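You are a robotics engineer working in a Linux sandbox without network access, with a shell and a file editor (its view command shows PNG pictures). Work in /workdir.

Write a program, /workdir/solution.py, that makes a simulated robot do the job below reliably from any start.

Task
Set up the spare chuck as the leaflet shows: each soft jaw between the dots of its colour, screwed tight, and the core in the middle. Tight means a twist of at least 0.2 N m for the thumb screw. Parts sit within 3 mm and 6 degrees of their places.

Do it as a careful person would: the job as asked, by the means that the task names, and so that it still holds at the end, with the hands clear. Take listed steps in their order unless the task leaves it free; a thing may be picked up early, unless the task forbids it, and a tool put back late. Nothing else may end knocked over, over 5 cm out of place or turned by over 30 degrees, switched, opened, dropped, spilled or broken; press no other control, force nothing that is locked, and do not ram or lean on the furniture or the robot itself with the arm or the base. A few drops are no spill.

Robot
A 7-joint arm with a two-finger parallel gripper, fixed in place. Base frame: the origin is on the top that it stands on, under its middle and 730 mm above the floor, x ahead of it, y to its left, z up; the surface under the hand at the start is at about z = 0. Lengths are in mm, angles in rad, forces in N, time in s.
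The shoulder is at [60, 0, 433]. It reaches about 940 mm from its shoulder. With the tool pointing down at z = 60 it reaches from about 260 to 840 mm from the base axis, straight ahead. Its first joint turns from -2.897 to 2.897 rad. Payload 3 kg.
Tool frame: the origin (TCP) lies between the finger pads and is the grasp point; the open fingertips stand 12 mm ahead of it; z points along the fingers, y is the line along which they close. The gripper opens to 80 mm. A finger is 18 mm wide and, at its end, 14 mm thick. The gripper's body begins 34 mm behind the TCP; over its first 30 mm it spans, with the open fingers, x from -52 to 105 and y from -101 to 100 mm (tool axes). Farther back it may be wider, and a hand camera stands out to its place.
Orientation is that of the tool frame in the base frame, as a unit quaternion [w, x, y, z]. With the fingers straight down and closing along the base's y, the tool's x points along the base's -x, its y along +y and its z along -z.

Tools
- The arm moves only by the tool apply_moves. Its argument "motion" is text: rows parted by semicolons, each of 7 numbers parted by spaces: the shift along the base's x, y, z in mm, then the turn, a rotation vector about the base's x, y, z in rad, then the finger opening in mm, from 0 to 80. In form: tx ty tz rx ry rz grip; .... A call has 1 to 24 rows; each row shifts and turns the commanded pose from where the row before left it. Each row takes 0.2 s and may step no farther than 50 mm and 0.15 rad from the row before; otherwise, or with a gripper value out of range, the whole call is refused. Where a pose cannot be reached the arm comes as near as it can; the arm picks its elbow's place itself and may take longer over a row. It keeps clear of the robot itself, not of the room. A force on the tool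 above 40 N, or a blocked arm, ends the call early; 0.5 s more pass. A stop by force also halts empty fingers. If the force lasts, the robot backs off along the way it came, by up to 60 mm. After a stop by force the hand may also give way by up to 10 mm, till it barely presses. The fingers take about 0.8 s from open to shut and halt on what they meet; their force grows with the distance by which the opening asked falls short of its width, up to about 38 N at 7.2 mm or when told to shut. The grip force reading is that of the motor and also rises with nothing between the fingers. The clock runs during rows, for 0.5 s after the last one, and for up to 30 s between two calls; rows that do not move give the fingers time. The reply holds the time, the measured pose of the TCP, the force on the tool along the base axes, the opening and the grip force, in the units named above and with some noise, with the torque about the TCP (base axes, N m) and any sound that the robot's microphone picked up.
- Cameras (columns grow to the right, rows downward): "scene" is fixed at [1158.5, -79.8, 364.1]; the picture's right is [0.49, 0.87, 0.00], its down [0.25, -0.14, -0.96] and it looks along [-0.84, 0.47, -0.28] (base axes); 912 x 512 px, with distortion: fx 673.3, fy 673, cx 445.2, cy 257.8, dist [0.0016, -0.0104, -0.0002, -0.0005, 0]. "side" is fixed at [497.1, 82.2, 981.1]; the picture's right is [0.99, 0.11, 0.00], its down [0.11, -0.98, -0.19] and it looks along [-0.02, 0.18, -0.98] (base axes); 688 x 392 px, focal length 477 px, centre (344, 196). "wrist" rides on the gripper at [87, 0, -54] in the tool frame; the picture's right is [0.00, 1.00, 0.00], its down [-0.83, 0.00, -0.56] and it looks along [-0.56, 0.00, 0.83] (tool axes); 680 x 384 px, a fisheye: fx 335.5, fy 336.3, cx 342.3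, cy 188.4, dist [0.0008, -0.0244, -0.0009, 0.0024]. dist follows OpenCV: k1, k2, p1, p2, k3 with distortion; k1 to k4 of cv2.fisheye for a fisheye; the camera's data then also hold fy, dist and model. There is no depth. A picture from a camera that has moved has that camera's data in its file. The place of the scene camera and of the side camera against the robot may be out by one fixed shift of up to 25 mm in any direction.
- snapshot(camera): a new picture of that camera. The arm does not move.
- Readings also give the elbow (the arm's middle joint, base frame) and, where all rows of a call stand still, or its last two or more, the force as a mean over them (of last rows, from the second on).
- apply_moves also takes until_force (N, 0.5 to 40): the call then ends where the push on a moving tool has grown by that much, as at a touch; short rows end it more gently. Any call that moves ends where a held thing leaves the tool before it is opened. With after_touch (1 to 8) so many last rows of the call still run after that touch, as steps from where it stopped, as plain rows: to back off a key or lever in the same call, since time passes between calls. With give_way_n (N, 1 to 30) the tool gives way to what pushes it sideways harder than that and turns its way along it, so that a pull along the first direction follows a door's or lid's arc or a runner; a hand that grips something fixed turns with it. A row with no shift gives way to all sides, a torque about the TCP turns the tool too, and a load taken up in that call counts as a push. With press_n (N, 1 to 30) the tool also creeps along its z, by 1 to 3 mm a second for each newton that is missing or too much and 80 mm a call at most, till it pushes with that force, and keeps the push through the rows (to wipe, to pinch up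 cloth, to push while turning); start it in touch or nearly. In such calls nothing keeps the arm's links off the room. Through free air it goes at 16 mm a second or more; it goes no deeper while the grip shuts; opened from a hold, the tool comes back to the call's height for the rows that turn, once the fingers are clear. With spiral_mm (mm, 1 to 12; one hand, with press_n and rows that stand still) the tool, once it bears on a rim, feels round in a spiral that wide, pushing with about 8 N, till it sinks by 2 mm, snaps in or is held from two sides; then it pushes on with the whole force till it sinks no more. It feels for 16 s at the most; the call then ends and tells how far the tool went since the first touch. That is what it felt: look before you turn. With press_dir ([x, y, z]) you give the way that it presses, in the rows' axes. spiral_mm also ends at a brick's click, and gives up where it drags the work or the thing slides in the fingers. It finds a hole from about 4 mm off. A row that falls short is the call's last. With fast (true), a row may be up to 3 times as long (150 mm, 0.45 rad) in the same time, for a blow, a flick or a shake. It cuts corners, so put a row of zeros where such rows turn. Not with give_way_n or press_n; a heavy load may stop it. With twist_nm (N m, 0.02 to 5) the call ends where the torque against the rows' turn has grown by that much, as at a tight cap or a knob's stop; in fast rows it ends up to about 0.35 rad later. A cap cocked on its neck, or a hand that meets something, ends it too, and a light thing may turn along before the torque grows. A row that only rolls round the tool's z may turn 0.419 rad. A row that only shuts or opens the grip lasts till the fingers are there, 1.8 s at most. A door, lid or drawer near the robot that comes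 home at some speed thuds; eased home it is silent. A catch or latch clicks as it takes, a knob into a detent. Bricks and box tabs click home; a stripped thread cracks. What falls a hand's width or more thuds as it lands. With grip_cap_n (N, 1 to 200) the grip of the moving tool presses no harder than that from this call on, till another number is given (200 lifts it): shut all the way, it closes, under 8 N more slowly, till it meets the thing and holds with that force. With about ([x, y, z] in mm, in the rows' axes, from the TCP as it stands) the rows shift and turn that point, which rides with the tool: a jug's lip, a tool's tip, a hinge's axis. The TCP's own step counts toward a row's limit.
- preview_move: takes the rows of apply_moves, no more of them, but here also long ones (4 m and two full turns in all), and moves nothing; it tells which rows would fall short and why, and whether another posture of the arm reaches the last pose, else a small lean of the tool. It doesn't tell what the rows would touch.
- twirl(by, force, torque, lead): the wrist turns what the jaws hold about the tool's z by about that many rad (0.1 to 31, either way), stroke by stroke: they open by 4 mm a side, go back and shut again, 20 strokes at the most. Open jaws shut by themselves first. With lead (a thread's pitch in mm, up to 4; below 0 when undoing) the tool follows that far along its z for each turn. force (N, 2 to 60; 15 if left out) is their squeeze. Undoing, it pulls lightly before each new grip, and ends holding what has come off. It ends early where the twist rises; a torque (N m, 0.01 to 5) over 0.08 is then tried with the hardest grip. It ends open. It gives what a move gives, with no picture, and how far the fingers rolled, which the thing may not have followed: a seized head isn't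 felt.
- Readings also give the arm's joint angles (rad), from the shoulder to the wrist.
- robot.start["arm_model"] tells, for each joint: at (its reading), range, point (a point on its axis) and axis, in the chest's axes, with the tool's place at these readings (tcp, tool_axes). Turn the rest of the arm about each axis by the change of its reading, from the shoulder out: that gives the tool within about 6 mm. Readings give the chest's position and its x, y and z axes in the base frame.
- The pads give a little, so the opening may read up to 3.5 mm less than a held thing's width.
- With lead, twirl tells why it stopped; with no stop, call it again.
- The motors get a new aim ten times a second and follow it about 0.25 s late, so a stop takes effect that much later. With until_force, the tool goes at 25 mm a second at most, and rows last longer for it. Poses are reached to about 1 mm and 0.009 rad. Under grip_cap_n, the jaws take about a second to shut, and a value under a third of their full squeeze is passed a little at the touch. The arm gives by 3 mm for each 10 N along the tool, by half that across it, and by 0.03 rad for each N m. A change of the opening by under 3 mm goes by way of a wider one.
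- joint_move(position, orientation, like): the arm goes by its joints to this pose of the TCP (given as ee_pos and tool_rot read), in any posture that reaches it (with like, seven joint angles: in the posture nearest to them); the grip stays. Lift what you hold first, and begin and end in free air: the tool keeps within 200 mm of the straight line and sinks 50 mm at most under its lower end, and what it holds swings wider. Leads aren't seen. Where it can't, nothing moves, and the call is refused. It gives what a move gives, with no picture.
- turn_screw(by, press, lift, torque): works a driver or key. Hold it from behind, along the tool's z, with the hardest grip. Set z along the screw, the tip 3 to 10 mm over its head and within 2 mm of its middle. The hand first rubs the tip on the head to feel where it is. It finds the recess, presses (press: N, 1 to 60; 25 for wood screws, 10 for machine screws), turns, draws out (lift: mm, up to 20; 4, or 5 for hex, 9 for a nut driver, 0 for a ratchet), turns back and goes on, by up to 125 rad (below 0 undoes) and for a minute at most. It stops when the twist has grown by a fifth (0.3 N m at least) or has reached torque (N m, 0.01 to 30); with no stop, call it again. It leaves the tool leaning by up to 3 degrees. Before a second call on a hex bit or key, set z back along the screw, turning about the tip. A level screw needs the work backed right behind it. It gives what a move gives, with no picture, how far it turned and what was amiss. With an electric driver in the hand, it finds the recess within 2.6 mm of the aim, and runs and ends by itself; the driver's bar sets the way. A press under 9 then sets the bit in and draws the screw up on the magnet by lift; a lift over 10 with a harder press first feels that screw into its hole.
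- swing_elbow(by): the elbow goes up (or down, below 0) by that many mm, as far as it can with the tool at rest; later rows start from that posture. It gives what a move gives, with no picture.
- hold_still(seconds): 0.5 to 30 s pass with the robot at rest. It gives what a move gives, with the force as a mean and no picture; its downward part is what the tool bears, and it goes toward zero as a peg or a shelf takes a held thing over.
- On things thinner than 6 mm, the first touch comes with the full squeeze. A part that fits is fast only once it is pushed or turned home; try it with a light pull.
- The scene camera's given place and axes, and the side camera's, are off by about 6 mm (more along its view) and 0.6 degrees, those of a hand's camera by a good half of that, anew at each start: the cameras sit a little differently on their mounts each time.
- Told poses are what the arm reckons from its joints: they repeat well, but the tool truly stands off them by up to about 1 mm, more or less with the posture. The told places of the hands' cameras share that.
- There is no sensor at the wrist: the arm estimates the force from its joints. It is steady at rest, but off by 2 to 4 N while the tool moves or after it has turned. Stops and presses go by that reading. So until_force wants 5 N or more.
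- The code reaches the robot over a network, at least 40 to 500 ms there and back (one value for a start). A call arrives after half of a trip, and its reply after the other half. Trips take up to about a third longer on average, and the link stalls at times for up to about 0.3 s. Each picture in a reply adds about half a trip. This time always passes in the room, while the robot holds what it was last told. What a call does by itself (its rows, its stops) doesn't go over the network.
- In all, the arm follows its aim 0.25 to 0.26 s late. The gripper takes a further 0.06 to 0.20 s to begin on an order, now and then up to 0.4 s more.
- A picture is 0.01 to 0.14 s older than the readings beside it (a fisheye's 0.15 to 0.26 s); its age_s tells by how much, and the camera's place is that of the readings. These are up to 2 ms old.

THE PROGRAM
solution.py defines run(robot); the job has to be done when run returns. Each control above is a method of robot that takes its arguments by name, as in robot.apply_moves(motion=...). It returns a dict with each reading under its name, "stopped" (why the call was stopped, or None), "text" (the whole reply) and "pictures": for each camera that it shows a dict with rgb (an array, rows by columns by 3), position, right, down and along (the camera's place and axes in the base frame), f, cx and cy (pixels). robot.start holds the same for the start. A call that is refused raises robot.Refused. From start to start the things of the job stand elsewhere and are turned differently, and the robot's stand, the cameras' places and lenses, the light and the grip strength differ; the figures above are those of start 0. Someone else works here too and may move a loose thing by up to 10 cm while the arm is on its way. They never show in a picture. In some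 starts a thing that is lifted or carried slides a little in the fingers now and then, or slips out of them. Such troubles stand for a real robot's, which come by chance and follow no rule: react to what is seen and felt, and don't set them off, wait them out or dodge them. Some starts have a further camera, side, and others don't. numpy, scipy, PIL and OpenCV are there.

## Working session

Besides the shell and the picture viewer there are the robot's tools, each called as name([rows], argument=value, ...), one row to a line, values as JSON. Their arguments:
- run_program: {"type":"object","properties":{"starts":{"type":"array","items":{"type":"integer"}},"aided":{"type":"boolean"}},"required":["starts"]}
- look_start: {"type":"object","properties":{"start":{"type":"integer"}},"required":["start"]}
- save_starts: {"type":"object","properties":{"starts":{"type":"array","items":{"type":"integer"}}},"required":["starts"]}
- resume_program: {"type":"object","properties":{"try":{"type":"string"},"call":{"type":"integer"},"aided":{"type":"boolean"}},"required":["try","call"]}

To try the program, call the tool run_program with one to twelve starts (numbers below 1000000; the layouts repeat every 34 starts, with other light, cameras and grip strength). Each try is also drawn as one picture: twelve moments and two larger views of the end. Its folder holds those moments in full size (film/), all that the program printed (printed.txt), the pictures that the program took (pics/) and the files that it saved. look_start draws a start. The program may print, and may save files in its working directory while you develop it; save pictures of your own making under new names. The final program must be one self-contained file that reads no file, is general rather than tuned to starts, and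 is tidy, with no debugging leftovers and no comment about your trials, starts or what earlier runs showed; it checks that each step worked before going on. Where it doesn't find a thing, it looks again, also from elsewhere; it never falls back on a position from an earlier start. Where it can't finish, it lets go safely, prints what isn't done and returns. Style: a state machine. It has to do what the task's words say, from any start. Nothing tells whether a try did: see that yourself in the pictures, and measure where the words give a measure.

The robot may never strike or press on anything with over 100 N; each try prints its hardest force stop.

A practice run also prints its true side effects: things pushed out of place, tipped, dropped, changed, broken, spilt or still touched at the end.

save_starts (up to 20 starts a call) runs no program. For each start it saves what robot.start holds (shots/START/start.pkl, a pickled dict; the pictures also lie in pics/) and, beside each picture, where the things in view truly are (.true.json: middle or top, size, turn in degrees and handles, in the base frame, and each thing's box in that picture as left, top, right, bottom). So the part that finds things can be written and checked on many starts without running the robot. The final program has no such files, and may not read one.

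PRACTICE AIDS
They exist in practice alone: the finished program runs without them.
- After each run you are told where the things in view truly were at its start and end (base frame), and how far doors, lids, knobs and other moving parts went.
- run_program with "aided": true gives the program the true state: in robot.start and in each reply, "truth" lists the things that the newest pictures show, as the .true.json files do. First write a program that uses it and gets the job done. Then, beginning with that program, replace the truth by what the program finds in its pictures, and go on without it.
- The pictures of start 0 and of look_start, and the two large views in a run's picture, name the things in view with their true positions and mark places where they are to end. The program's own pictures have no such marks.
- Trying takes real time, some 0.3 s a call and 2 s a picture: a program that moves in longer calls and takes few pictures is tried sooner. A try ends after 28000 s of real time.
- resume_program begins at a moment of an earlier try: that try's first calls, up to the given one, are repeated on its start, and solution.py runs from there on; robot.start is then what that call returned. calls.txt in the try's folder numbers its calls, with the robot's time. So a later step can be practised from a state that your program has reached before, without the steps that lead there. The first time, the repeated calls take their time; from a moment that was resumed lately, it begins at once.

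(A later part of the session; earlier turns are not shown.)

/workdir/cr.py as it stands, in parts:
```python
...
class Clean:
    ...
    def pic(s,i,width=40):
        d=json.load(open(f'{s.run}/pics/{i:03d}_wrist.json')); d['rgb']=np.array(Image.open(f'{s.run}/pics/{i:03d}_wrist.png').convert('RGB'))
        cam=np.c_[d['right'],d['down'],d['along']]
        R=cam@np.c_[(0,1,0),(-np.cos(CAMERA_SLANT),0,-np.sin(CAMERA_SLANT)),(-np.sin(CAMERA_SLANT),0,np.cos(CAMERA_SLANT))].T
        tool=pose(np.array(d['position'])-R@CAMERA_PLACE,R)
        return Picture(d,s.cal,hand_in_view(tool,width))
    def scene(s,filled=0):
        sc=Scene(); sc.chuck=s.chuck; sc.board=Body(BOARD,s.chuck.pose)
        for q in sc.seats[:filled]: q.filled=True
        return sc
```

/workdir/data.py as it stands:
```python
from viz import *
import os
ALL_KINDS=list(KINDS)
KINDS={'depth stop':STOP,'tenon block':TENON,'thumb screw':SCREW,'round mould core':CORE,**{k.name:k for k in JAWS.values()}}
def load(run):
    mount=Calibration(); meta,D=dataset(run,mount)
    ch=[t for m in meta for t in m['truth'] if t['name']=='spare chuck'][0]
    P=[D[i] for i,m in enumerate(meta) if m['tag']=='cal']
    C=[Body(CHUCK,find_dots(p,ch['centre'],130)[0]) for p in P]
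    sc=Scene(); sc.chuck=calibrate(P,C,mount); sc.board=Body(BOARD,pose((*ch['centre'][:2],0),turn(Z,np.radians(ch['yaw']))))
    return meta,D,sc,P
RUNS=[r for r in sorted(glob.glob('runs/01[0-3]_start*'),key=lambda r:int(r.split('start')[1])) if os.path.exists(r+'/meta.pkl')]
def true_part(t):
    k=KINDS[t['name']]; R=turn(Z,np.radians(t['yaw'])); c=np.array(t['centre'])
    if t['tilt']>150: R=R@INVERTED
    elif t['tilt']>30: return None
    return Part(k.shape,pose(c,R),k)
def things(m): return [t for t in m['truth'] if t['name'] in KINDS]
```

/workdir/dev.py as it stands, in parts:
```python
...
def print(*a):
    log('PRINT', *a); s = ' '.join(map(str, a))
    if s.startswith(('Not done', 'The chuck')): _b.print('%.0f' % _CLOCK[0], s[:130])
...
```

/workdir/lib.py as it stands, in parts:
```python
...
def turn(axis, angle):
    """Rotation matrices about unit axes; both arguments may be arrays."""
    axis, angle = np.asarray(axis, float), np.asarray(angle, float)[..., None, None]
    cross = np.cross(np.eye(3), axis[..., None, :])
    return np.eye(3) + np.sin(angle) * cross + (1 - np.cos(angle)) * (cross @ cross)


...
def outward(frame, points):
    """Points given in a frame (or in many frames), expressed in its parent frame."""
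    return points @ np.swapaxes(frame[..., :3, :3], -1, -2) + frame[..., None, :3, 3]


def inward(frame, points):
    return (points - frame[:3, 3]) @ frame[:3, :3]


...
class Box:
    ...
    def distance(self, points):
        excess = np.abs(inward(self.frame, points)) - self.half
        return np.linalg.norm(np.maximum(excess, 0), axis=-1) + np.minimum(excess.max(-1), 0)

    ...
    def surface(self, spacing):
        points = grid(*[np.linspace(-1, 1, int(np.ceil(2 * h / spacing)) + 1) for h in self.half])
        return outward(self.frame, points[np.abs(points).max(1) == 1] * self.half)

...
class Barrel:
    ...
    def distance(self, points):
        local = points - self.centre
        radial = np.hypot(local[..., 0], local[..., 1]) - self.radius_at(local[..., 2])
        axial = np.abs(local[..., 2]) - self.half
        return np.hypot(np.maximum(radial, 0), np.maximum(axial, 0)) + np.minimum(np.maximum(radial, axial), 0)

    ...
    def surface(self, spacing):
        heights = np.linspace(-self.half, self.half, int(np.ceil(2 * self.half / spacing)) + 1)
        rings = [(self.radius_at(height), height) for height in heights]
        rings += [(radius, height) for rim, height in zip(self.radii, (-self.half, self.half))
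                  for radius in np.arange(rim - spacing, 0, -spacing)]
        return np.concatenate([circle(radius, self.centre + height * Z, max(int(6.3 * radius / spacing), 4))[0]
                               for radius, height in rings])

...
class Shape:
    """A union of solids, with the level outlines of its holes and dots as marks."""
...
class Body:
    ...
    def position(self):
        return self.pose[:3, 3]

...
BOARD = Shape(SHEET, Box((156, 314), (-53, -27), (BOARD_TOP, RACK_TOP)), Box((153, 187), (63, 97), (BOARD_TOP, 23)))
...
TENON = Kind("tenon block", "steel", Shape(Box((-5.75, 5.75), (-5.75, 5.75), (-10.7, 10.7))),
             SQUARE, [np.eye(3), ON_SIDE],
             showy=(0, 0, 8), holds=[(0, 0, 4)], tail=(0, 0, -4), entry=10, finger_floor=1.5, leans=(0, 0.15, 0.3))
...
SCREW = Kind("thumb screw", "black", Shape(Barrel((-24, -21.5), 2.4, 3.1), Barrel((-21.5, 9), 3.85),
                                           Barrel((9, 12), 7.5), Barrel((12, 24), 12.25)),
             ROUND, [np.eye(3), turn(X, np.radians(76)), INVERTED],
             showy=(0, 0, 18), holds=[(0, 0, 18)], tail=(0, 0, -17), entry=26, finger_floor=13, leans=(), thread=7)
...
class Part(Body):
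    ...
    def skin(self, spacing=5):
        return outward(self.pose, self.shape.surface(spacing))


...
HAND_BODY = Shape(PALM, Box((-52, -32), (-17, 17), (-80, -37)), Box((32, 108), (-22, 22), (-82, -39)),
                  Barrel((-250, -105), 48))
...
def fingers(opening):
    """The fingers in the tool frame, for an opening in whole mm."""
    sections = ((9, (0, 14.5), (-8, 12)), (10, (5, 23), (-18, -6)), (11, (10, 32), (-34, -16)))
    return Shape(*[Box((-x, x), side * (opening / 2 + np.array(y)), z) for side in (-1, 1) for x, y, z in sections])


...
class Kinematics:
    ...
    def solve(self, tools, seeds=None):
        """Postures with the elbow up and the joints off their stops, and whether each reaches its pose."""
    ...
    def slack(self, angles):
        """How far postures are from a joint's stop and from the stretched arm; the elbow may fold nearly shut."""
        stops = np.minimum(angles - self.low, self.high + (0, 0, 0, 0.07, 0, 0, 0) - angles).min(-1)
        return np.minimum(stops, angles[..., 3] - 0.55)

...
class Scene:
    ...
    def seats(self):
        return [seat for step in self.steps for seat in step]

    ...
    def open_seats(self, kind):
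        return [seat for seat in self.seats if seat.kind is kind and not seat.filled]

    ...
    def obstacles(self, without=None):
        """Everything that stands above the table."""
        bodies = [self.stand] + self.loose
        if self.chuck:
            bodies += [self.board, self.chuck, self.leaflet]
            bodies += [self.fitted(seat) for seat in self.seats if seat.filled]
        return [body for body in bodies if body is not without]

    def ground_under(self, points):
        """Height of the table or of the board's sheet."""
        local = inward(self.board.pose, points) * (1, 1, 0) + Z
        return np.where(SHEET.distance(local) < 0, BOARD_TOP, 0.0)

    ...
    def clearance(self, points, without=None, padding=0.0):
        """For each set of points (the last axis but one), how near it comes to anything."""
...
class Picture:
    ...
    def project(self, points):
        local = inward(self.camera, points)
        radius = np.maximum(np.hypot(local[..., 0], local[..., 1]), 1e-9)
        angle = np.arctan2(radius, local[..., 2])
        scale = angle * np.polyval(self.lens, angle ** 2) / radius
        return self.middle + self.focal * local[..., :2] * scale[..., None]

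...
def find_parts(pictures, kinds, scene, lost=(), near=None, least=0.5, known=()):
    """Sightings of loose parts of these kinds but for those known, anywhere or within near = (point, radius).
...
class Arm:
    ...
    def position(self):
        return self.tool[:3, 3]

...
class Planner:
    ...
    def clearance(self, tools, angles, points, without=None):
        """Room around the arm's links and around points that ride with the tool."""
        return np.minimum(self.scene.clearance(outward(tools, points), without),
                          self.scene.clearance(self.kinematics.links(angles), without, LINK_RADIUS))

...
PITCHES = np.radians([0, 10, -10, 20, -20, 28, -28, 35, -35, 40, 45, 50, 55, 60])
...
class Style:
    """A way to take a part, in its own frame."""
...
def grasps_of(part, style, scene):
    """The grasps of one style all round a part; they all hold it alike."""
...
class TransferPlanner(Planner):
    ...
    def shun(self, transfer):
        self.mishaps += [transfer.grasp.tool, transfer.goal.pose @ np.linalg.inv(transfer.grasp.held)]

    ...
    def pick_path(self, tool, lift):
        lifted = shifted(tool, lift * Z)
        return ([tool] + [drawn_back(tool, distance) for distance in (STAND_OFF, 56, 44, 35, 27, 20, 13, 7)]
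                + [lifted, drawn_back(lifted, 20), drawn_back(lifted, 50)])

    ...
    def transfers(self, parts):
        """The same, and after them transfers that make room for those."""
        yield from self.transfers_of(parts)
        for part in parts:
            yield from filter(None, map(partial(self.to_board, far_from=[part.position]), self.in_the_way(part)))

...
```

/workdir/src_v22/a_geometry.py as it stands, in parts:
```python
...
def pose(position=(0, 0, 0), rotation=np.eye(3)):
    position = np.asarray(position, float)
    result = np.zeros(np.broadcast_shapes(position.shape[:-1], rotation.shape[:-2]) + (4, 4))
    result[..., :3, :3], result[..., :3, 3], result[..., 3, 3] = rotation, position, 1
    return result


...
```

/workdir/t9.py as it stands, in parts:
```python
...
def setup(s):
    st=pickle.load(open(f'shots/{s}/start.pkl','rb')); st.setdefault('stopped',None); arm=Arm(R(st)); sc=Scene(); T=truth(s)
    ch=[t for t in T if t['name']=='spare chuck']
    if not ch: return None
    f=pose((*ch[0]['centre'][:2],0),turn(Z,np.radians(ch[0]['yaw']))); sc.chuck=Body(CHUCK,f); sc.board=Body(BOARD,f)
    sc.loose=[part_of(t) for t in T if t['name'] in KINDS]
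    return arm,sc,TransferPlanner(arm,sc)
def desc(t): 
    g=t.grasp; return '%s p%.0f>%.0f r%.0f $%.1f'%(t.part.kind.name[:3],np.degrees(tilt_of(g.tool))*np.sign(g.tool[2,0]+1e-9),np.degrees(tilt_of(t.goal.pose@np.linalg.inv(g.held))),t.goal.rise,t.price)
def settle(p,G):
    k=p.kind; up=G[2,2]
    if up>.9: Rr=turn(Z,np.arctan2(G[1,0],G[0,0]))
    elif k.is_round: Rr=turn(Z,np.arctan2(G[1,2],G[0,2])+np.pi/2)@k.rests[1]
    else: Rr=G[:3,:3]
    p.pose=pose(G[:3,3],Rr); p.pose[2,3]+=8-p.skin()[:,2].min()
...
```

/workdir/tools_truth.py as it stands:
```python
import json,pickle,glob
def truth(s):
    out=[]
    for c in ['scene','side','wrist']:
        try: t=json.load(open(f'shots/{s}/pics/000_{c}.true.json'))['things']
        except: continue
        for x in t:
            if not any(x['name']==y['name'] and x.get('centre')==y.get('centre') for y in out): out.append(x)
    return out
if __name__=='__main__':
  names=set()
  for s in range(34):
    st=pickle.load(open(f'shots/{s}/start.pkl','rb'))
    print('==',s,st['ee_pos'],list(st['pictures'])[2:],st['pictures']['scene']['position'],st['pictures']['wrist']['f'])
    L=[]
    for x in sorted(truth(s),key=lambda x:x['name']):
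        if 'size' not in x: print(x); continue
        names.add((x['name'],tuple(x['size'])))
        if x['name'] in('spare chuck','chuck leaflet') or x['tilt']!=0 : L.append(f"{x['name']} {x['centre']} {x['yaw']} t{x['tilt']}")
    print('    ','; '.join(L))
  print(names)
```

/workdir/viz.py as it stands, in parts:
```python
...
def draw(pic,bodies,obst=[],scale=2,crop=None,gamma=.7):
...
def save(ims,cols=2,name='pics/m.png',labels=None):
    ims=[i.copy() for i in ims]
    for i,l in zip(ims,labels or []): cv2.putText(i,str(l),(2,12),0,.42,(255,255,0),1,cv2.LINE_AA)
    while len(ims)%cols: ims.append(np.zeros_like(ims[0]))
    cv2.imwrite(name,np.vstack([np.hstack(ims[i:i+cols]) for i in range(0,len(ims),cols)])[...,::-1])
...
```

View /workdir/pics/m.png

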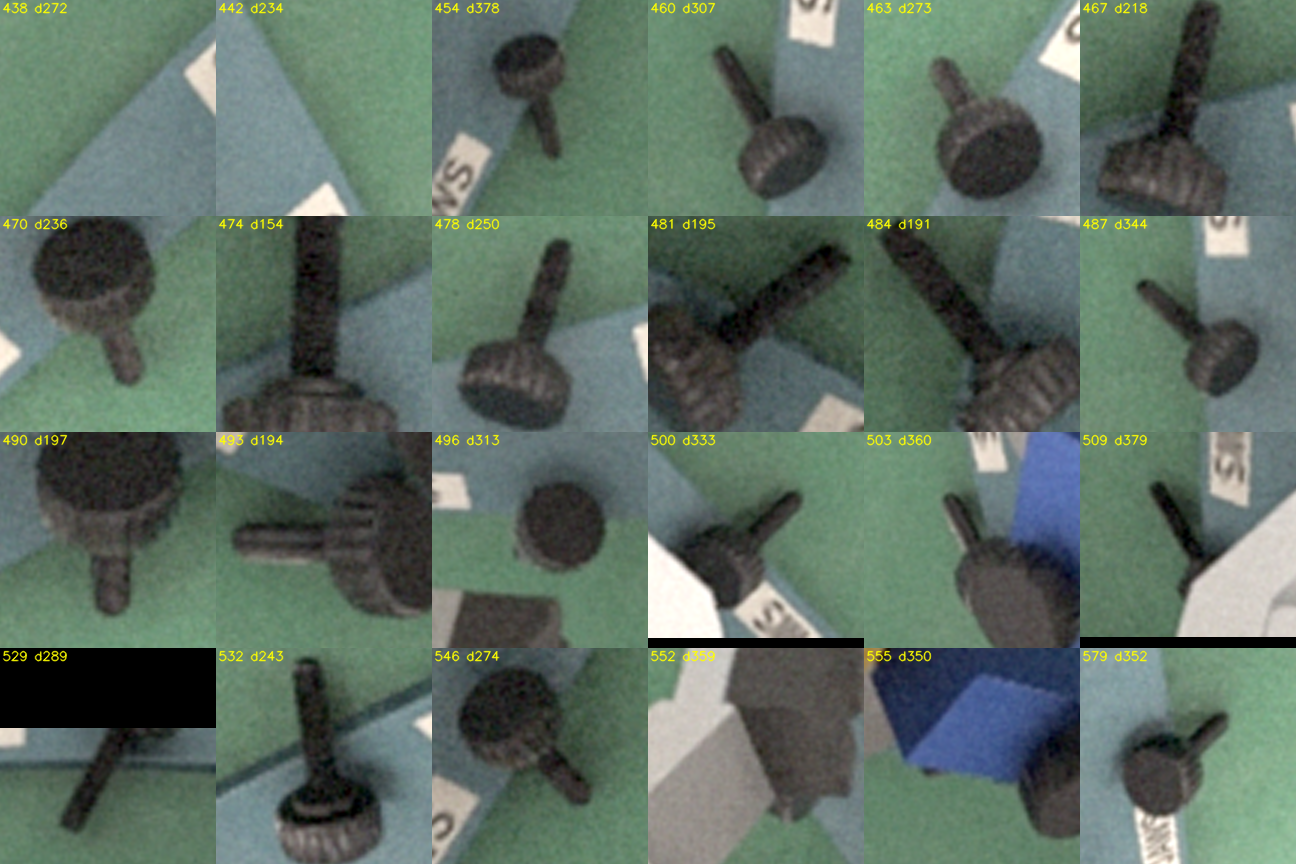

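```bash
cd /workdir; export OMP_NUM_THREADS=1 OPENBLAS_NUM_THREADS=1
cat > t45.py <<'E'
from cr import *
r=Clean('027_start206'); sc=r.scene(7)
for q in sc.seats[8:10]: q.filled=True
P=np.array([302,-158,14.]); ims=[];L=[]
for pair in ([467,470],[481,484],[490,493],[463],[478]):
    pics=[r.pic(i) for i in pair]
    S=find_parts(pics,[SCREW],sc,lost=[SCREW],near=(P,60),least=0.2)
    for s in S:
        print(pair,s.part.position,s.part.pose[:3,2],'q%.2f s%.0f'%(s.quality,s.support))
    for i,p in zip(pair,pics):
        ims.append(draw(p,[s.part for s in S],scale=2.5,crop=(p.project(P),60))); L.append(i)
save(ims,4,labels=L)
E
timeout 300 python3 t45.py; cat src/a_geometry.py | sed -n 1,218p
```

```text
[467, 470] [ 301.4  -156.1    16.94] [-0.46 -0.86  0.24] q0.55 s46
[467, 470] [ 283.38 -182.57   33.  ] [0. 0. 1.] q0.26 s-19
[481, 484] [ 299.57 -157.03    8.94] [-0.55 -0.8   0.24] q0.45 s17
[490, 493] [ 302.35 -155.9    16.94] [-0.48 -0.84  0.24] q0.50 s23
[463] [ 292.9  -168.52   32.  ] [-0. -0. -1.] q0.53 s51
[463] [ 285.09 -182.43   33.  ] [0. 0. 1.] q0.63 s38
[478] [ 302.31 -156.43   16.94] [-0.52 -0.82  0.24] q0.54 s42
"""Set up the spare chuck as its leaflet shows.

The parts go in in the leaflet's order: depth stop, tenon blocks, soft jaws, thumb screws, core.
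Everything is found with the wrist camera. Lengths are in mm, angles in rad, forces in N, and a
pose is a 4 x 4 matrix in the base frame unless its name says otherwise.
"""
import re
from dataclasses import dataclass, field, replace
from enum import Enum, auto
from functools import cached_property, lru_cache, partial
from itertools import islice, product

import cv2
import numpy as np
from scipy.spatial.transform import Rotation

X, Y, Z = np.eye(3)


# ---------------------------------------------------------------------------------------------
# Poses and shapes
# ---------------------------------------------------------------------------------------------

def unit(vector):
    return vector / np.maximum(np.linalg.norm(vector, axis=-1, keepdims=True), 1e-9)


def turn(axis, angle):
    """Rotation matrices about unit axes; both arguments may be arrays."""
    axis, angle = np.asarray(axis, float), np.asarray(angle, float)[..., None, None]
    cross = np.cross(np.eye(3), axis[..., None, :])
    return np.eye(3) + np.sin(angle) * cross + (1 - np.cos(angle)) * (cross @ cross)


def pose(position=(0, 0, 0), rotation=np.eye(3)):
    position = np.asarray(position, float)
    result = np.zeros(np.broadcast_shapes(position.shape[:-1], rotation.shape[:-2]) + (4, 4))
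    result[..., :3, :3], result[..., :3, 3], result[..., 3, 3] = rotation, position, 1
    return result


def shifted(frame, step):
    return pose(frame[..., :3, 3] + step, frame[..., :3, :3])


def nudged(frame, change):
    """The frame after a shift (change[:3]) and a turn about its own origin (change[3:])."""
    return pose(frame[:3, 3] + change[:3], Rotation.from_rotvec(change[3:]).as_matrix() @ frame[:3, :3])


def outward(frame, points):
    """Points given in a frame (or in many frames), expressed in its parent frame."""
    return points @ np.swapaxes(frame[..., :3, :3], -1, -2) + frame[..., None, :3, 3]


def inward(frame, points):
    return (points - frame[:3, 3]) @ frame[:3, :3]


def turn_between(start, end):
    return Rotation.from_matrix(end[..., :3, :3] @ np.swapaxes(start[..., :3, :3], -1, -2)).as_rotvec()


def grid(*ranges):
    """All combinations of the given values, one to a row."""
    return np.stack(np.meshgrid(*ranges, indexing="ij"), -1).reshape(-1, len(ranges))


def circle(radius, centre, count):
    """Points and tangents of a level circle."""
    angle = (np.arange(count)[:, None] + 0.5) * 2 * np.pi / count
    cos, sin = np.cos(angle), np.sin(angle)
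    return centre + radius * (cos * X + sin * Y), cos * Y - sin * X


def line(start, end, count):
    """Points and tangents of a straight edge, its corners left out."""
    start, end = np.asarray(start, float), np.asarray(end, float)
    share = np.arange(1, count + 1)[:, None] / (count + 1)
    return start + share * (end - start), np.ones_like(share) * unit(end - start)


def joined(edges):
    return tuple(np.concatenate(column) for column in zip(*edges))


def square(side, centre, count):
    corners = np.asarray(centre) + side / 2 * np.array([X + Y, Y - X, -X - Y, X - Y])
    return joined([line(corners[i - 1], corners[i], count) for i in range(4)])


def overlap_of_slabs(start, step, half):
    """Where, as a share of its step, a ray enters and leaves the region |coordinate| < half."""
    step = np.where(np.abs(step) < 1e-9, 1e-9, step)
    near, far = (-half - start) / step, (half - start) / step
    return np.minimum(near, far), np.maximum(near, far)


class Box:
    def __init__(self, x, y, z, frame=pose()):
        low, high = np.sort([x, y, z]).T
        self.half = (high - low) / 2
        self.frame = frame @ pose((high + low) / 2)

    def distance(self, points):
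        excess = np.abs(inward(self.frame, points)) - self.half
        return np.linalg.norm(np.maximum(excess, 0), axis=-1) + np.minimum(excess.max(-1), 0)

    def hides(self, eye, points):
        start = inward(self.frame, eye)
        enter, leave = overlap_of_slabs(start, inward(self.frame, points) - start, self.half - 0.2)
        return np.maximum(enter.max(-1), 0) < np.minimum(leave.min(-1), 1)

    def surface(self, spacing):
        points = grid(*[np.linspace(-1, 1, int(np.ceil(2 * h / spacing)) + 1) for h in self.half])
        return outward(self.frame, points[np.abs(points).max(1) == 1] * self.half)

    def edges(self, eye, spacing):
        return self.twelve_edges(*np.clip(2 * self.half / spacing, 3, 40).astype(int))

    @lru_cache(maxsize=None)
    def twelve_edges(self, *counts):
        edges = []
        for axis, count in enumerate(counts):
            for corner in grid((-1, 1), (-1, 1)):
                ends = [np.insert(corner, axis, end) * self.half for end in (-1, 1)]
                edges.append(line(*outward(self.frame, np.array(ends)), count))
        return joined(edges)


class Barrel:
    """An upright cylinder, or a cone if the radius at its top differs."""

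    def __init__(self, z, radius, top_radius=None, at=(0, 0)):
        self.centre, self.half = np.array([*at, np.mean(z)]), (z[1] - z[0]) / 2
        self.radii = np.array([radius, top_radius or radius])

    def radius_at(self, height):
        return np.interp(height, (-self.half, self.half), self.radii)

    def distance(self, points):
        local = points - self.centre
        radial = np.hypot(local[..., 0], local[..., 1]) - self.radius_at(local[..., 2])
        axial = np.abs(local[..., 2]) - self.half
        return np.hypot(np.maximum(radial, 0), np.maximum(axial, 0)) + np.minimum(np.maximum(radial, axial), 0)

    def hides(self, eye, points):
        start, step = eye - self.centre, points - eye
        enter, leave = overlap_of_slabs(start[2], step[..., 2], self.half - 0.2)
        nearest = -(step[..., :2] @ start[:2]) / np.maximum((step[..., :2] ** 2).sum(-1), 1e-9)
        enter, leave = np.maximum(enter, 0), np.minimum(leave, 1)
        passing = start + np.clip(nearest, enter, leave)[..., None] * step
        inside = np.hypot(passing[..., 0], passing[..., 1]) < self.radius_at(passing[..., 2]) - 0.2
        return (enter < leave) & inside

    def surface(self, spacing):
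        heights = np.linspace(-self.half, self.half, int(np.ceil(2 * self.half / spacing)) + 1)
        rings = [(self.radius_at(height), height) for height in heights]
        rings += [(radius, height) for rim, height in zip(self.radii, (-self.half, self.half))
                  for radius in np.arange(rim - spacing, 0, -spacing)]
        return np.concatenate([circle(radius, self.centre + height * Z, max(int(6.3 * radius / spacing), 4))[0]
                               for radius, height in rings])

    def edges(self, eye, spacing):
        ends = self.centre + np.outer((-self.half, self.half), Z)
        edges = [circle(radius, end, int(np.clip(6.3 * radius / spacing, 8, 90)))
                 for radius, end in zip(self.radii, ends)]
        away = (eye - self.centre)[:2]
        lean = np.diff(self.radii)[0] / (2 * self.half) * (eye - self.centre)[2]
        spread = (self.radii.mean() + lean) / max(np.linalg.norm(away), 1e-6)
        if abs(spread) < 1:
            for angle in np.arctan2(away[1], away[0]) + np.arccos(spread) * np.array([-1, 1]):
                radial = np.cos(angle) * X + np.sin(angle) * Y
                edges.append(line(*(ends + np.outer(self.radii, radial)), max(int(2 * self.half / spacing), 2)))
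        return joined(edges)


class Shape:
    """A union of solids, with the level outlines of its holes and dots as marks."""

    def __init__(self, *solids, marks=()):
        self.solids, self.marks = solids, list(marks)

    def distance(self, points):
        return np.min([solid.distance(points) for solid in self.solids], axis=0)

    def hides(self, eye, points):
        return np.any([solid.hides(eye, points) for solid in self.solids], axis=0)

    @lru_cache(maxsize=None)
    def surface(self, spacing):
        points = np.concatenate([solid.surface(spacing) for solid in self.solids])
        return points[self.distance(points) > -0.1]

    def edges(self, eye, spacing):
        """Points and tangents of the edges, outlines and marks that show from a place."""
        marks = [mark for mark in self.marks if abs(unit(eye - mark[0][0])[2]) > 0.35]
        points, tangents = joined([solid.edges(eye, spacing) for solid in self.solids] + marks)
        shown = ~self.hides(eye, points)
        return points[shown], tangents[shown]


@dataclass(eq=False)
class Body:
    shape: Shape
    pose: np.ndarray

    @property
    def position(self):
        return self.pose[:3, 3]

    def distance(self, points):
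        return self.shape.distance(inward(self.pose, points))

    def hides(self, eye, points):
        return self.shape.hides(inward(self.pose, eye), inward(self.pose, points))
```

View /workdir/pics/m.png

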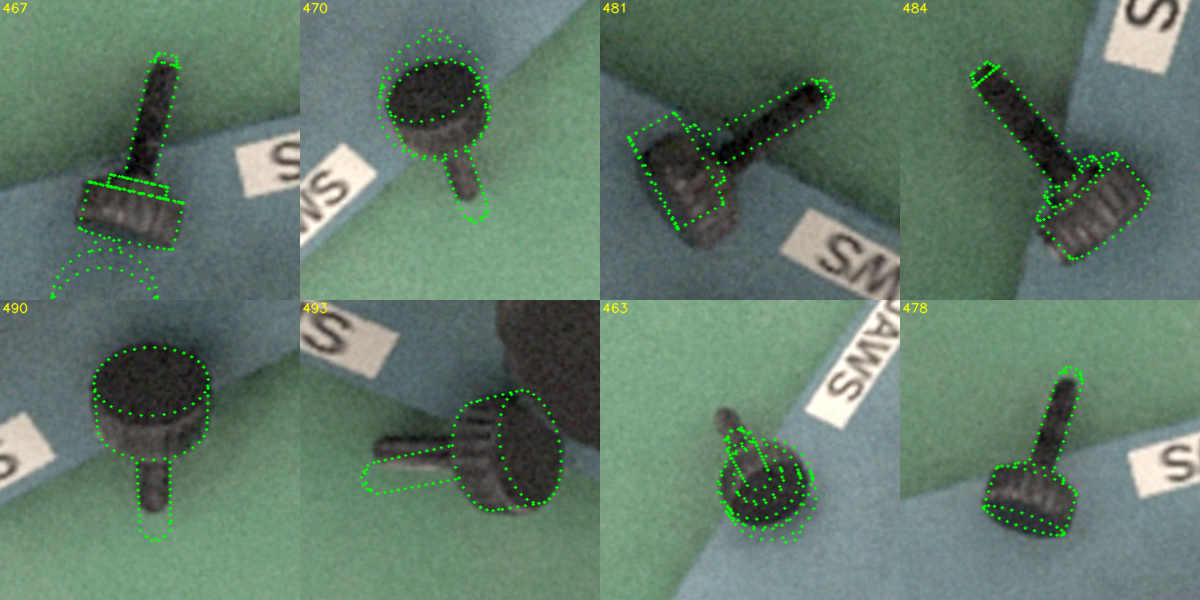

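View /workdir/runs/027_start210/film.png

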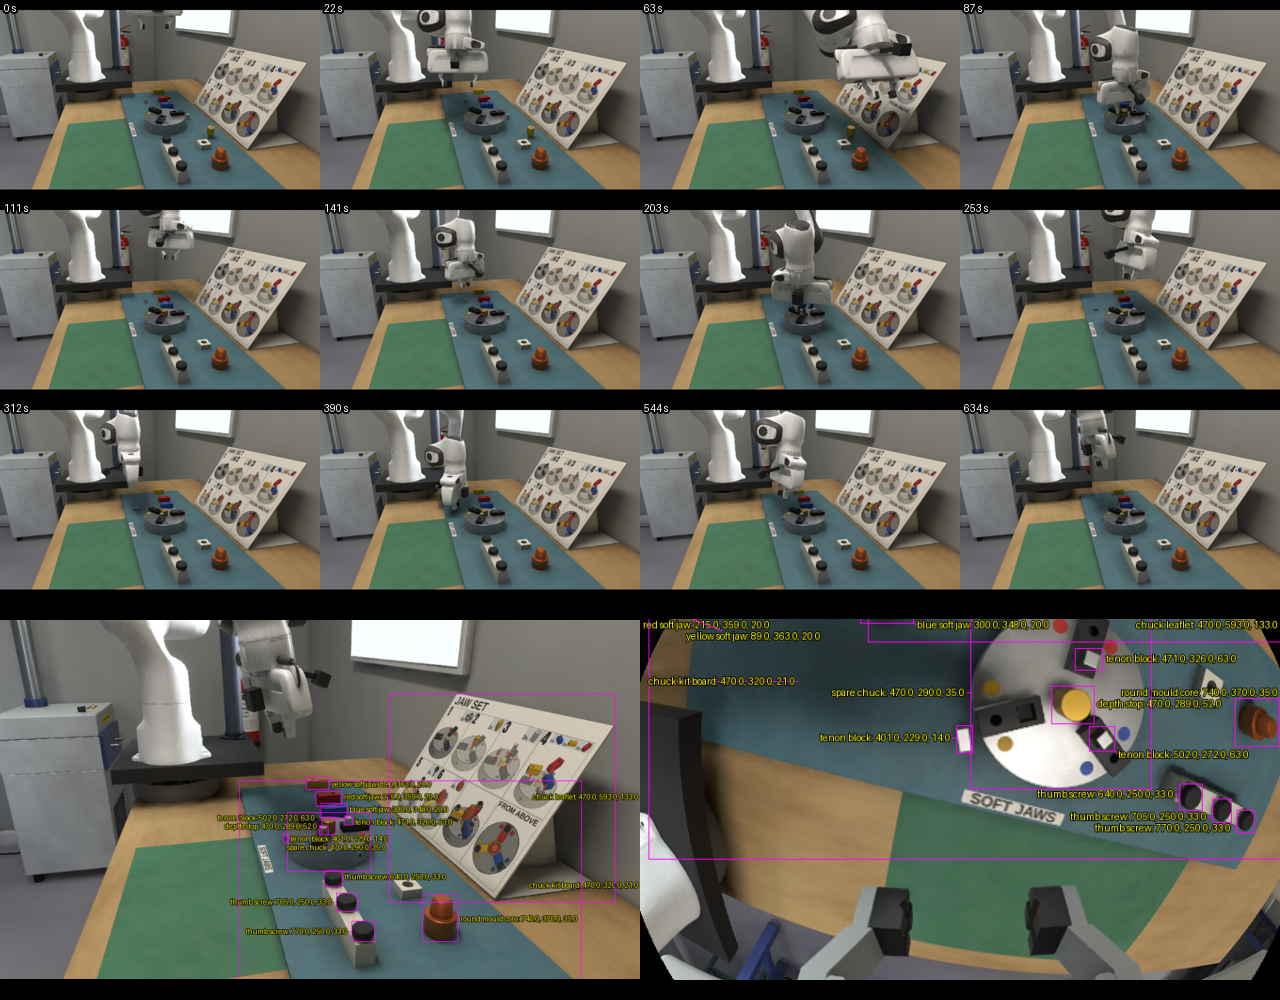

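```bash
cd /workdir; export OMP_NUM_THREADS=1 OPENBLAS_NUM_THREADS=1; cat t9.py t21.py; cat src/c_arm.py | sed -n 1,30p
```

```text
from data import *
from tools_truth import truth
import time,sys
from multiprocessing import Pool
class R:
    def __init__(s,st): s.start=st
def part_of(t):
    k=KINDS[t['name']]; Rz=turn(Z,np.radians(t['yaw'])); c=np.array(t['centre'],float)
    Rr=Rz@(INVERTED if t['tilt']>150 else k.rests[1] if t['tilt']>30 else np.eye(3))
    p=Part(k.shape,pose(c,Rr),k); fl=0 if t['foot_top_z'][0]<4 else 8
    p.pose[2,3]+=fl-p.skin()[:,2].min(); return p
def setup(s):
    st=pickle.load(open(f'shots/{s}/start.pkl','rb')); st.setdefault('stopped',None); arm=Arm(R(st)); sc=Scene(); T=truth(s)
    ch=[t for t in T if t['name']=='spare chuck']
    if not ch: return None
    f=pose((*ch[0]['centre'][:2],0),turn(Z,np.radians(ch[0]['yaw']))); sc.chuck=Body(CHUCK,f); sc.board=Body(BOARD,f)
    sc.loose=[part_of(t) for t in T if t['name'] in KINDS]
    return arm,sc,TransferPlanner(arm,sc)
def desc(t): 
    g=t.grasp; return '%s p%.0f>%.0f r%.0f $%.1f'%(t.part.kind.name[:3],np.degrees(tilt_of(g.tool))*np.sign(g.tool[2,0]+1e-9),np.degrees(tilt_of(t.goal.pose@np.linalg.inv(g.held))),t.goal.rise,t.price)
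def settle(p,G):
    k=p.kind; up=G[2,2]
    if up>.9: Rr=turn(Z,np.arctan2(G[1,0],G[0,0]))
    elif k.is_round: Rr=turn(Z,np.arctan2(G[1,2],G[0,2])+np.pi/2)@k.rests[1]
    else: Rr=G[:3,:3]
    p.pose=pose(G[:3,3],Rr); p.pose[2,3]+=8-p.skin()[:,2].min()
def chain(pl,p,seats):
    out=[]
    for k in range(4):
        i,t=next(((i,t) for i,t in enumerate(pl.transfers(p,seats)) if t),(None,None))
        if not t: return None,out
        if i==0: return t,out
        out.append(['','UP','BOARD','TWIST'][i]+' '+desc(t)); pl.shun(t); settle(p,t.goal.pose)
    return None,out
def one(s):
    x=setup(s)
    if x is None: return f'{s} -'
    arm,sc,pl=x; out=[]; t0=time.time()
    for step in sc.steps:
        for p in sorted([p for p in sc.loose if any(p.kind is q.kind for q in step)],key=lambda p:abs(p.pose[2,2])):
            seats=[q for q in step if q.kind is p.kind and not q.filled]
            t,o=chain(pl,p,seats); out+=o; pl.mishaps=[]
            if t:
                t.goal.seat.filled=True
                if t.price>2: out.append(desc(t))
            else: out.append('FAIL %s %s'%(p.kind.name,p.position.round())); seats[0].filled=True
            sc.loose.remove(p)
    return '%d %.0fs '%(s,time.time()-t0)+'; '.join(out)
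if __name__=='__main__':
    for l in Pool(2).map(one,[int(a) for a in sys.argv[1:]] or range(34),1): print(l)
"""Monte Carlo: moved or fallen parts"""
from t9 import *
import t9
def chain(pl,p):
    out=[]; sc=pl.scene
    for k in range(6):
        t=next(pl.transfers([p]),None)
        if not t: return None,out
        if t.goal.seat: return t,out
        out.append(('NEIGH' if t.part is not p else 'TWIST' if t.grasp.play else 'UP' if t.part.lies and abs(t.goal.pose[2,2])>.8 else 'BOARD')); pl.shun(t); settle(t.part,t.goal.pose)
    return None,out
L=[s for s in range(34) if s not in (2,7,17,20,32)]
def one(seed):
    rng=np.random.default_rng(seed); s=L[seed%len(L)]; arm,sc,pl=setup(s)
    c=[p for p in sc.loose if ONLY in p.kind.name]
    if not c: return None
    p=c[rng.integers(len(c))]; fall=rng.random()<FALL
    if p.kind is SCREW and p.pose[2,2]>.9: fall=True
    P0=p.pose.copy()
    for _ in range(200):
        if fall:
            c=P0[:3,3]+(sc.chuck.position-P0[:3,3])*rng.random()**2+np.r_[rng.normal(0,35,2),0]
            Rr=turn(Z,rng.random()*6.28)@p.kind.rests[1]
        else:
            a=rng.random()*6.28; c=P0[:3,3]+rng.uniform(40,100)*np.array([np.cos(a),np.sin(a),0]); Rr=P0[:3,:3]
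        p.pose=pose(c,Rr); sk=p.skin(); g=sc.ground_under(sk)
        if g.min()!=g.max(): continue
        p.pose[2,3]+=g[0]-sk[:,2].min(); sk=p.skin(); sk=sk[sk[:,2]>g[0]+4]
        if min(b.distance(sk).min() for b in sc.obstacles(p))>(1 if fall else 3.5): break
    else: return None
    for step in sc.steps:
        if any(q.kind is p.kind for q in step): break
        for q in step:
            q.filled=True; sc.loose=[o for o in sc.loose if o.kind is not q.kind]
    for o in [o for o in sc.loose if o.kind is p.kind and o is not p]:
        sc.loose.remove(o); ss=sc.open_seats(p.kind); ss[rng.integers(len(ss))].filled=True
    where=p.position.round(); loc=inward(sc.board.pose,p.position).round(); t0=time.time()
    t,o=chain(pl,p)
    return seed,s,p.kind.name,fall,where,loc,o,t is not None,round(time.time()-t0)
FALL=float(sys.argv[3]) if len(sys.argv)>3 else .3
ONLY=sys.argv[4] if len(sys.argv)>4 else ''
if __name__=='__main__':
    from collections import Counter
    res=[r for r in Pool(2).map(one,range(int(sys.argv[1]),int(sys.argv[2])),1) if r]
    print(len(res),Counter((r[3],' '.join(r[6]),r[7]) for r in res)); print('cpu max',max(r[8] for r in res))
    for r in res:
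        if not r[7]: print(*r)
# ---------------------------------------------------------------------------------------------
# The arm and its hand
# ---------------------------------------------------------------------------------------------

CAMERA_PLACE = np.array([86.6, 0.0, -53.2])
CAMERA_SLANT = np.radians(34.2)
PAD_CORNERS = np.array([[-9, 0, 12], [9, 0, 12], [9, 0, -8], [-9, 0, -8]], float)
LINK_RADIUS = 62
PALM = Box((-32, 32), (-102, 102), (-105, -34))
HAND_BODY = Shape(PALM, Box((-52, -32), (-17, 17), (-80, -37)), Box((32, 108), (-22, 22), (-82, -39)),
                  Barrel((-250, -105), 48))


@lru_cache(maxsize=None)
def fingers(opening):
    """The fingers in the tool frame, for an opening in whole mm."""
    sections = ((9, (0, 14.5), (-8, 12)), (10, (5, 23), (-18, -6)), (11, (10, 32), (-34, -16)))
    return Shape(*[Box((-x, x), side * (opening / 2 + np.array(y)), z) for side in (-1, 1) for x, y, z in sections])


def hand_points(opening, fine=False):
    front = HAND_BODY.surface(7)[HAND_BODY.surface(7)[:, 2] > -50] if fine else np.zeros((0, 3))
    return np.concatenate([fingers(round(opening)).surface(4 if fine else 9), HAND_BODY.surface(24), front])


def hand_in_view(tool, opening):
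    return [Body(fingers(round(opening)), tool), Body(Shape(PALM), tool)]


def tool_rotation(heading, pitch):
```

```bash
cd /workdir; export OMP_NUM_THREADS=1 OPENBLAS_NUM_THREADS=1
cat > t46.py <<'E'
from cr import *
import t9,time
r=Clean('027_start210'); sc=r.scene(1)
for q in sc.seats[1:4]: q.filled='yellow' not in q.name
P=np.array([401,229,14.])
near=[i for i in r.ids[-12:] if np.linalg.norm(r.pic(i).eye-P)<215]; print(near)
S=find_parts([r.pic(i) for i in near[-2:]],[TENON],sc,lost=[TENON],near=(P,60),least=0.5)
for s in S: print(s.part.position,s.part.pose[:3,2],s.quality)
arm,_,_=t9.setup(210%34); pl=TransferPlanner(arm,sc); part=S[0].part; sc.loose=[part]
pickle.dump((sc.chuck.pose,part.pose),open('c210.pkl','wb'))
t0=time.time(); t=next(pl.transfers([part]),None); print(t and t9.desc(t),time.time()-t0)
for pitch in PITCHES:
  for higher in (0,):
    st=Style(Z,np.array((0,0,4.)),pitch,higher,0)
    G=grasps_of(part,st,sc); o=[]
    for g in G[:8]:
        path=np.array(pl.pick_path(g.tool,4)); a,ok=pl.kinematics.solve(path[:1])
        o.append('%d/%.1f/%.1f/%.1f'%(ok[0],pl.kinematics.slack(a)[0],pl.clearance(path[:1],a,HAND_BODY.surface(24))[0],sc.clearance(outward(path[:1],fingers(round(g.opening)).surface(9)))[0]))
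    print('%.0f'%np.degrees(pitch),len(G),sorted(set(o)))
E
timeout 500 python3 t46.py
```

```text
[377, 381, 387, 390, 397, 400, 406, 410]
[400.88 228.64  13.75] [ 0.39 -0.92  0.  ] 0.9264449215109936
None 9.320120811462402
0 0 []
10 4 ['1/0.2/0.9/1.8']
-10 4 ['1/0.2/0.9/1.8']
20 0 []
-20 0 []
28 0 []
-28 0 []
35 0 []
-35 0 []
40 0 []
45 0 []
50 0 []
55 0 []
60 0 []
```

```bash
cd /workdir; export OMP_NUM_THREADS=1 OPENBLAS_NUM_THREADS=1; cat ed.py build.sh; sed -n 30,36p src/c_arm.py
cat > t47.py <<'E'
"""Monte Carlo: parts that lie next to the chuck or rack, or on the chuck"""
from t9 import *
import t9
L=[s for s in range(34) if s not in (2,7,17,20,32)]
def chain(pl,p,rng):
    out=[]; sc=pl.scene
    for k in range(7):
        t=next(pl.transfers([p]),None)
        if not t: return None,out
        if t.goal.seat: return t,out
        pl.shun(t)
        if t.grasp.width==0:
            out.append('PUSH'); t.part.pose=pose(t.goal.pose[:3,3],turn(Z,rng.normal(0,.4))@t.part.pose[:3,:3]); continue
        out.append(('NEIGH' if t.part is not p else 'TWIST' if t.grasp.play else 'UP' if t.part.lies and abs(t.goal.pose[2,2])>.8 else 'BOARD')); settle(t.part,t.goal.pose)
    return None,out
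def make(seed):
    rng=np.random.default_rng(seed); s=L[seed%len(L)]; arm,sc,pl=setup(s)
    c=[p for p in sc.loose if ONLY in p.kind.name]
    if not c: return None
    p=c[rng.integers(len(c))]
    for step in sc.steps:
        if any(q.kind is p.kind for q in step):
            for q in step:
                if q.kind is not p.kind and rng.random()<.5: q.filled=True; sc.loose=[o for o in sc.loose if o.kind is not q.kind]
            break
        for q in step:
            q.filled=True; sc.loose=[o for o in sc.loose if o.kind is not q.kind]
    for o in [o for o in sc.loose if o.kind is p.kind and o is not p]:
        sc.loose.remove(o); ss=sc.open_seats(p.kind); ss[rng.integers(len(ss))].filled=True
    for _ in range(3000):
        a=rng.random()*6.28; u=np.array([np.cos(a),np.sin(a),0])
        c={'wall':sc.chuck.position+rng.uniform(78,125)*u,'top':sc.chuck.position+rng.uniform(0,72)*u,'rack':outward(sc.board.pose,np.array([[rng.uniform(130,340),rng.uniform(-90,10),0]]))[0]}[WHERE]
        Rr=turn(Z,rng.random()*6.28)@p.kind.rests[1 if p.kind is SCREW or rng.random()<.85 else 0]
        p.pose=pose(c,Rr); sk=p.skin(); g=sc.ground_under(sk)+40*(WHERE=='top')
        if g.min()!=g.max(): continue
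        p.pose[2,3]+=g[0]-sk[:,2].min(); sk=p.skin(); sk=sk[sk[:,2]>g[0]+2]
        gap=min(b.distance(sk).min() for b in sc.obstacles(p))
        side=min(b.distance(sk[sk[:,2]>g[0]+5]*(1,1,0)+25*Z).min() for b in (sc.chuck,Body(Shape(BOARD.solids[1]),sc.board.pose)))
        if gap>.3 and (WHERE=='top' or side<20): return rng,s,pl,p,side
def one(seed):
    x=make(seed)
    if not x: return None
    rng,s,pl,p,side=x
    where=p.position.round(); loc=inward(pl.scene.board.pose,p.position).round(); t0=time.time()
    t,o=chain(pl,p,rng)
    return seed,s,p.kind.name,round(side),where,loc,o,t is not None,round(time.time()-t0)
WHERE=sys.argv[3] if len(sys.argv)>3 else 'wall'
ONLY=sys.argv[4] if len(sys.argv)>4 else ''
if __name__=='__main__':
    from collections import Counter
    res=[r for r in Pool(2).map(one,range(int(sys.argv[1]),int(sys.argv[2])),1) if r]
    print(WHERE,len(res),Counter((r[2].split()[-1],r[7]) for r in res)); print(Counter(' '.join(r[6]) for r in res if r[7]),'cpu max',max(r[8] for r in res))
    for r in [r for r in res if not r[7]][:int(sys.argv[5]) if len(sys.argv)>5 else 6]: print(*r)
E
./build.sh >/dev/null; timeout 280 python3 t47.py 0 50 wall '' 4; timeout 250 python3 t47.py 0 40 top '' 4
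```

```text
def sub(f,*pairs):
    if isinstance(pairs[0],str): pairs=[pairs]
    s=open(f).read()
    for a,b in pairs:
        assert a in s,(f,a); s=s.replace(a,b)
    open(f,'w').write(s)
def between(f,start,end,new):
    s=open(f).read(); i=s.index(start); j=s.index(end,i) if end else len(s)
    open(f,'w').write(s[:i]+new+s[j:])
#!/bin/sh
# build.sh [extra files...] : concatenates the modules (and extras) into solution.py
cat src/[a-z]_*.py > lib.py && cat lib.py "$@" > solution.py
def tool_rotation(heading, pitch):
    """Fingers down and the camera facing along the heading; a pitch above 0 raises the camera."""
    return turn(Z, heading) @ np.diag([-1.0, 1.0, -1.0]) @ turn(Y, pitch)


def tilt_of(tool):
    return np.arccos(np.clip(-tool[..., 2, 2], -1, 1))
wall 50 Counter({('screw', True): 11, ('jaw', True): 9, ('block', True): 8, ('core', True): 6, ('screw', False): 6, ('block', False): 5, ('stop', True): 5})
Counter({'': 18, 'BOARD': 7, 'TWIST': 7, 'BOARD UP': 4, 'UP': 2, 'TWIST UP': 1}) cpu max 29
7 9 thumb screw 6 [484. 203.  17.] [ 14. -87.  17.] [] False 3
10 12 thumb screw 17 [499. 344.  17.] [-21. 104.  17.] [] False 3
11 13 tenon block 14 [401. 224.  14.] [-69. -66.  14.] [] False 11
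18 22 thumb screw 17 [496. 163.  17.] [-74.  73.  17.] [] False 3
top 40 Counter({('screw', False): 10, ('block', True): 8, ('screw', True): 6, ('jaw', True): 5, ('jaw', False): 3, ('stop', True): 3, ('core', True): 2, ('core', False): 2, ('block', False): 1})
Counter({'': 9, 'TWIST': 6, 'UP': 4, 'TWIST UP': 3, 'BOARD': 2}) cpu max 26
0 0 thumb screw -17 [527. 305.  57.] [57. 15. 57.] [] False 4
2 3 thumb screw -17 [487. 250.  57.] [ 17. -40.  57.] [] False 4
5 6 core -17 [515. 304.  74.] [45. 14. 74.] [] False 25
6 8 yellow soft jaw -17 [511. 327.  61.] [41. 37. 61.] [] False 4
```

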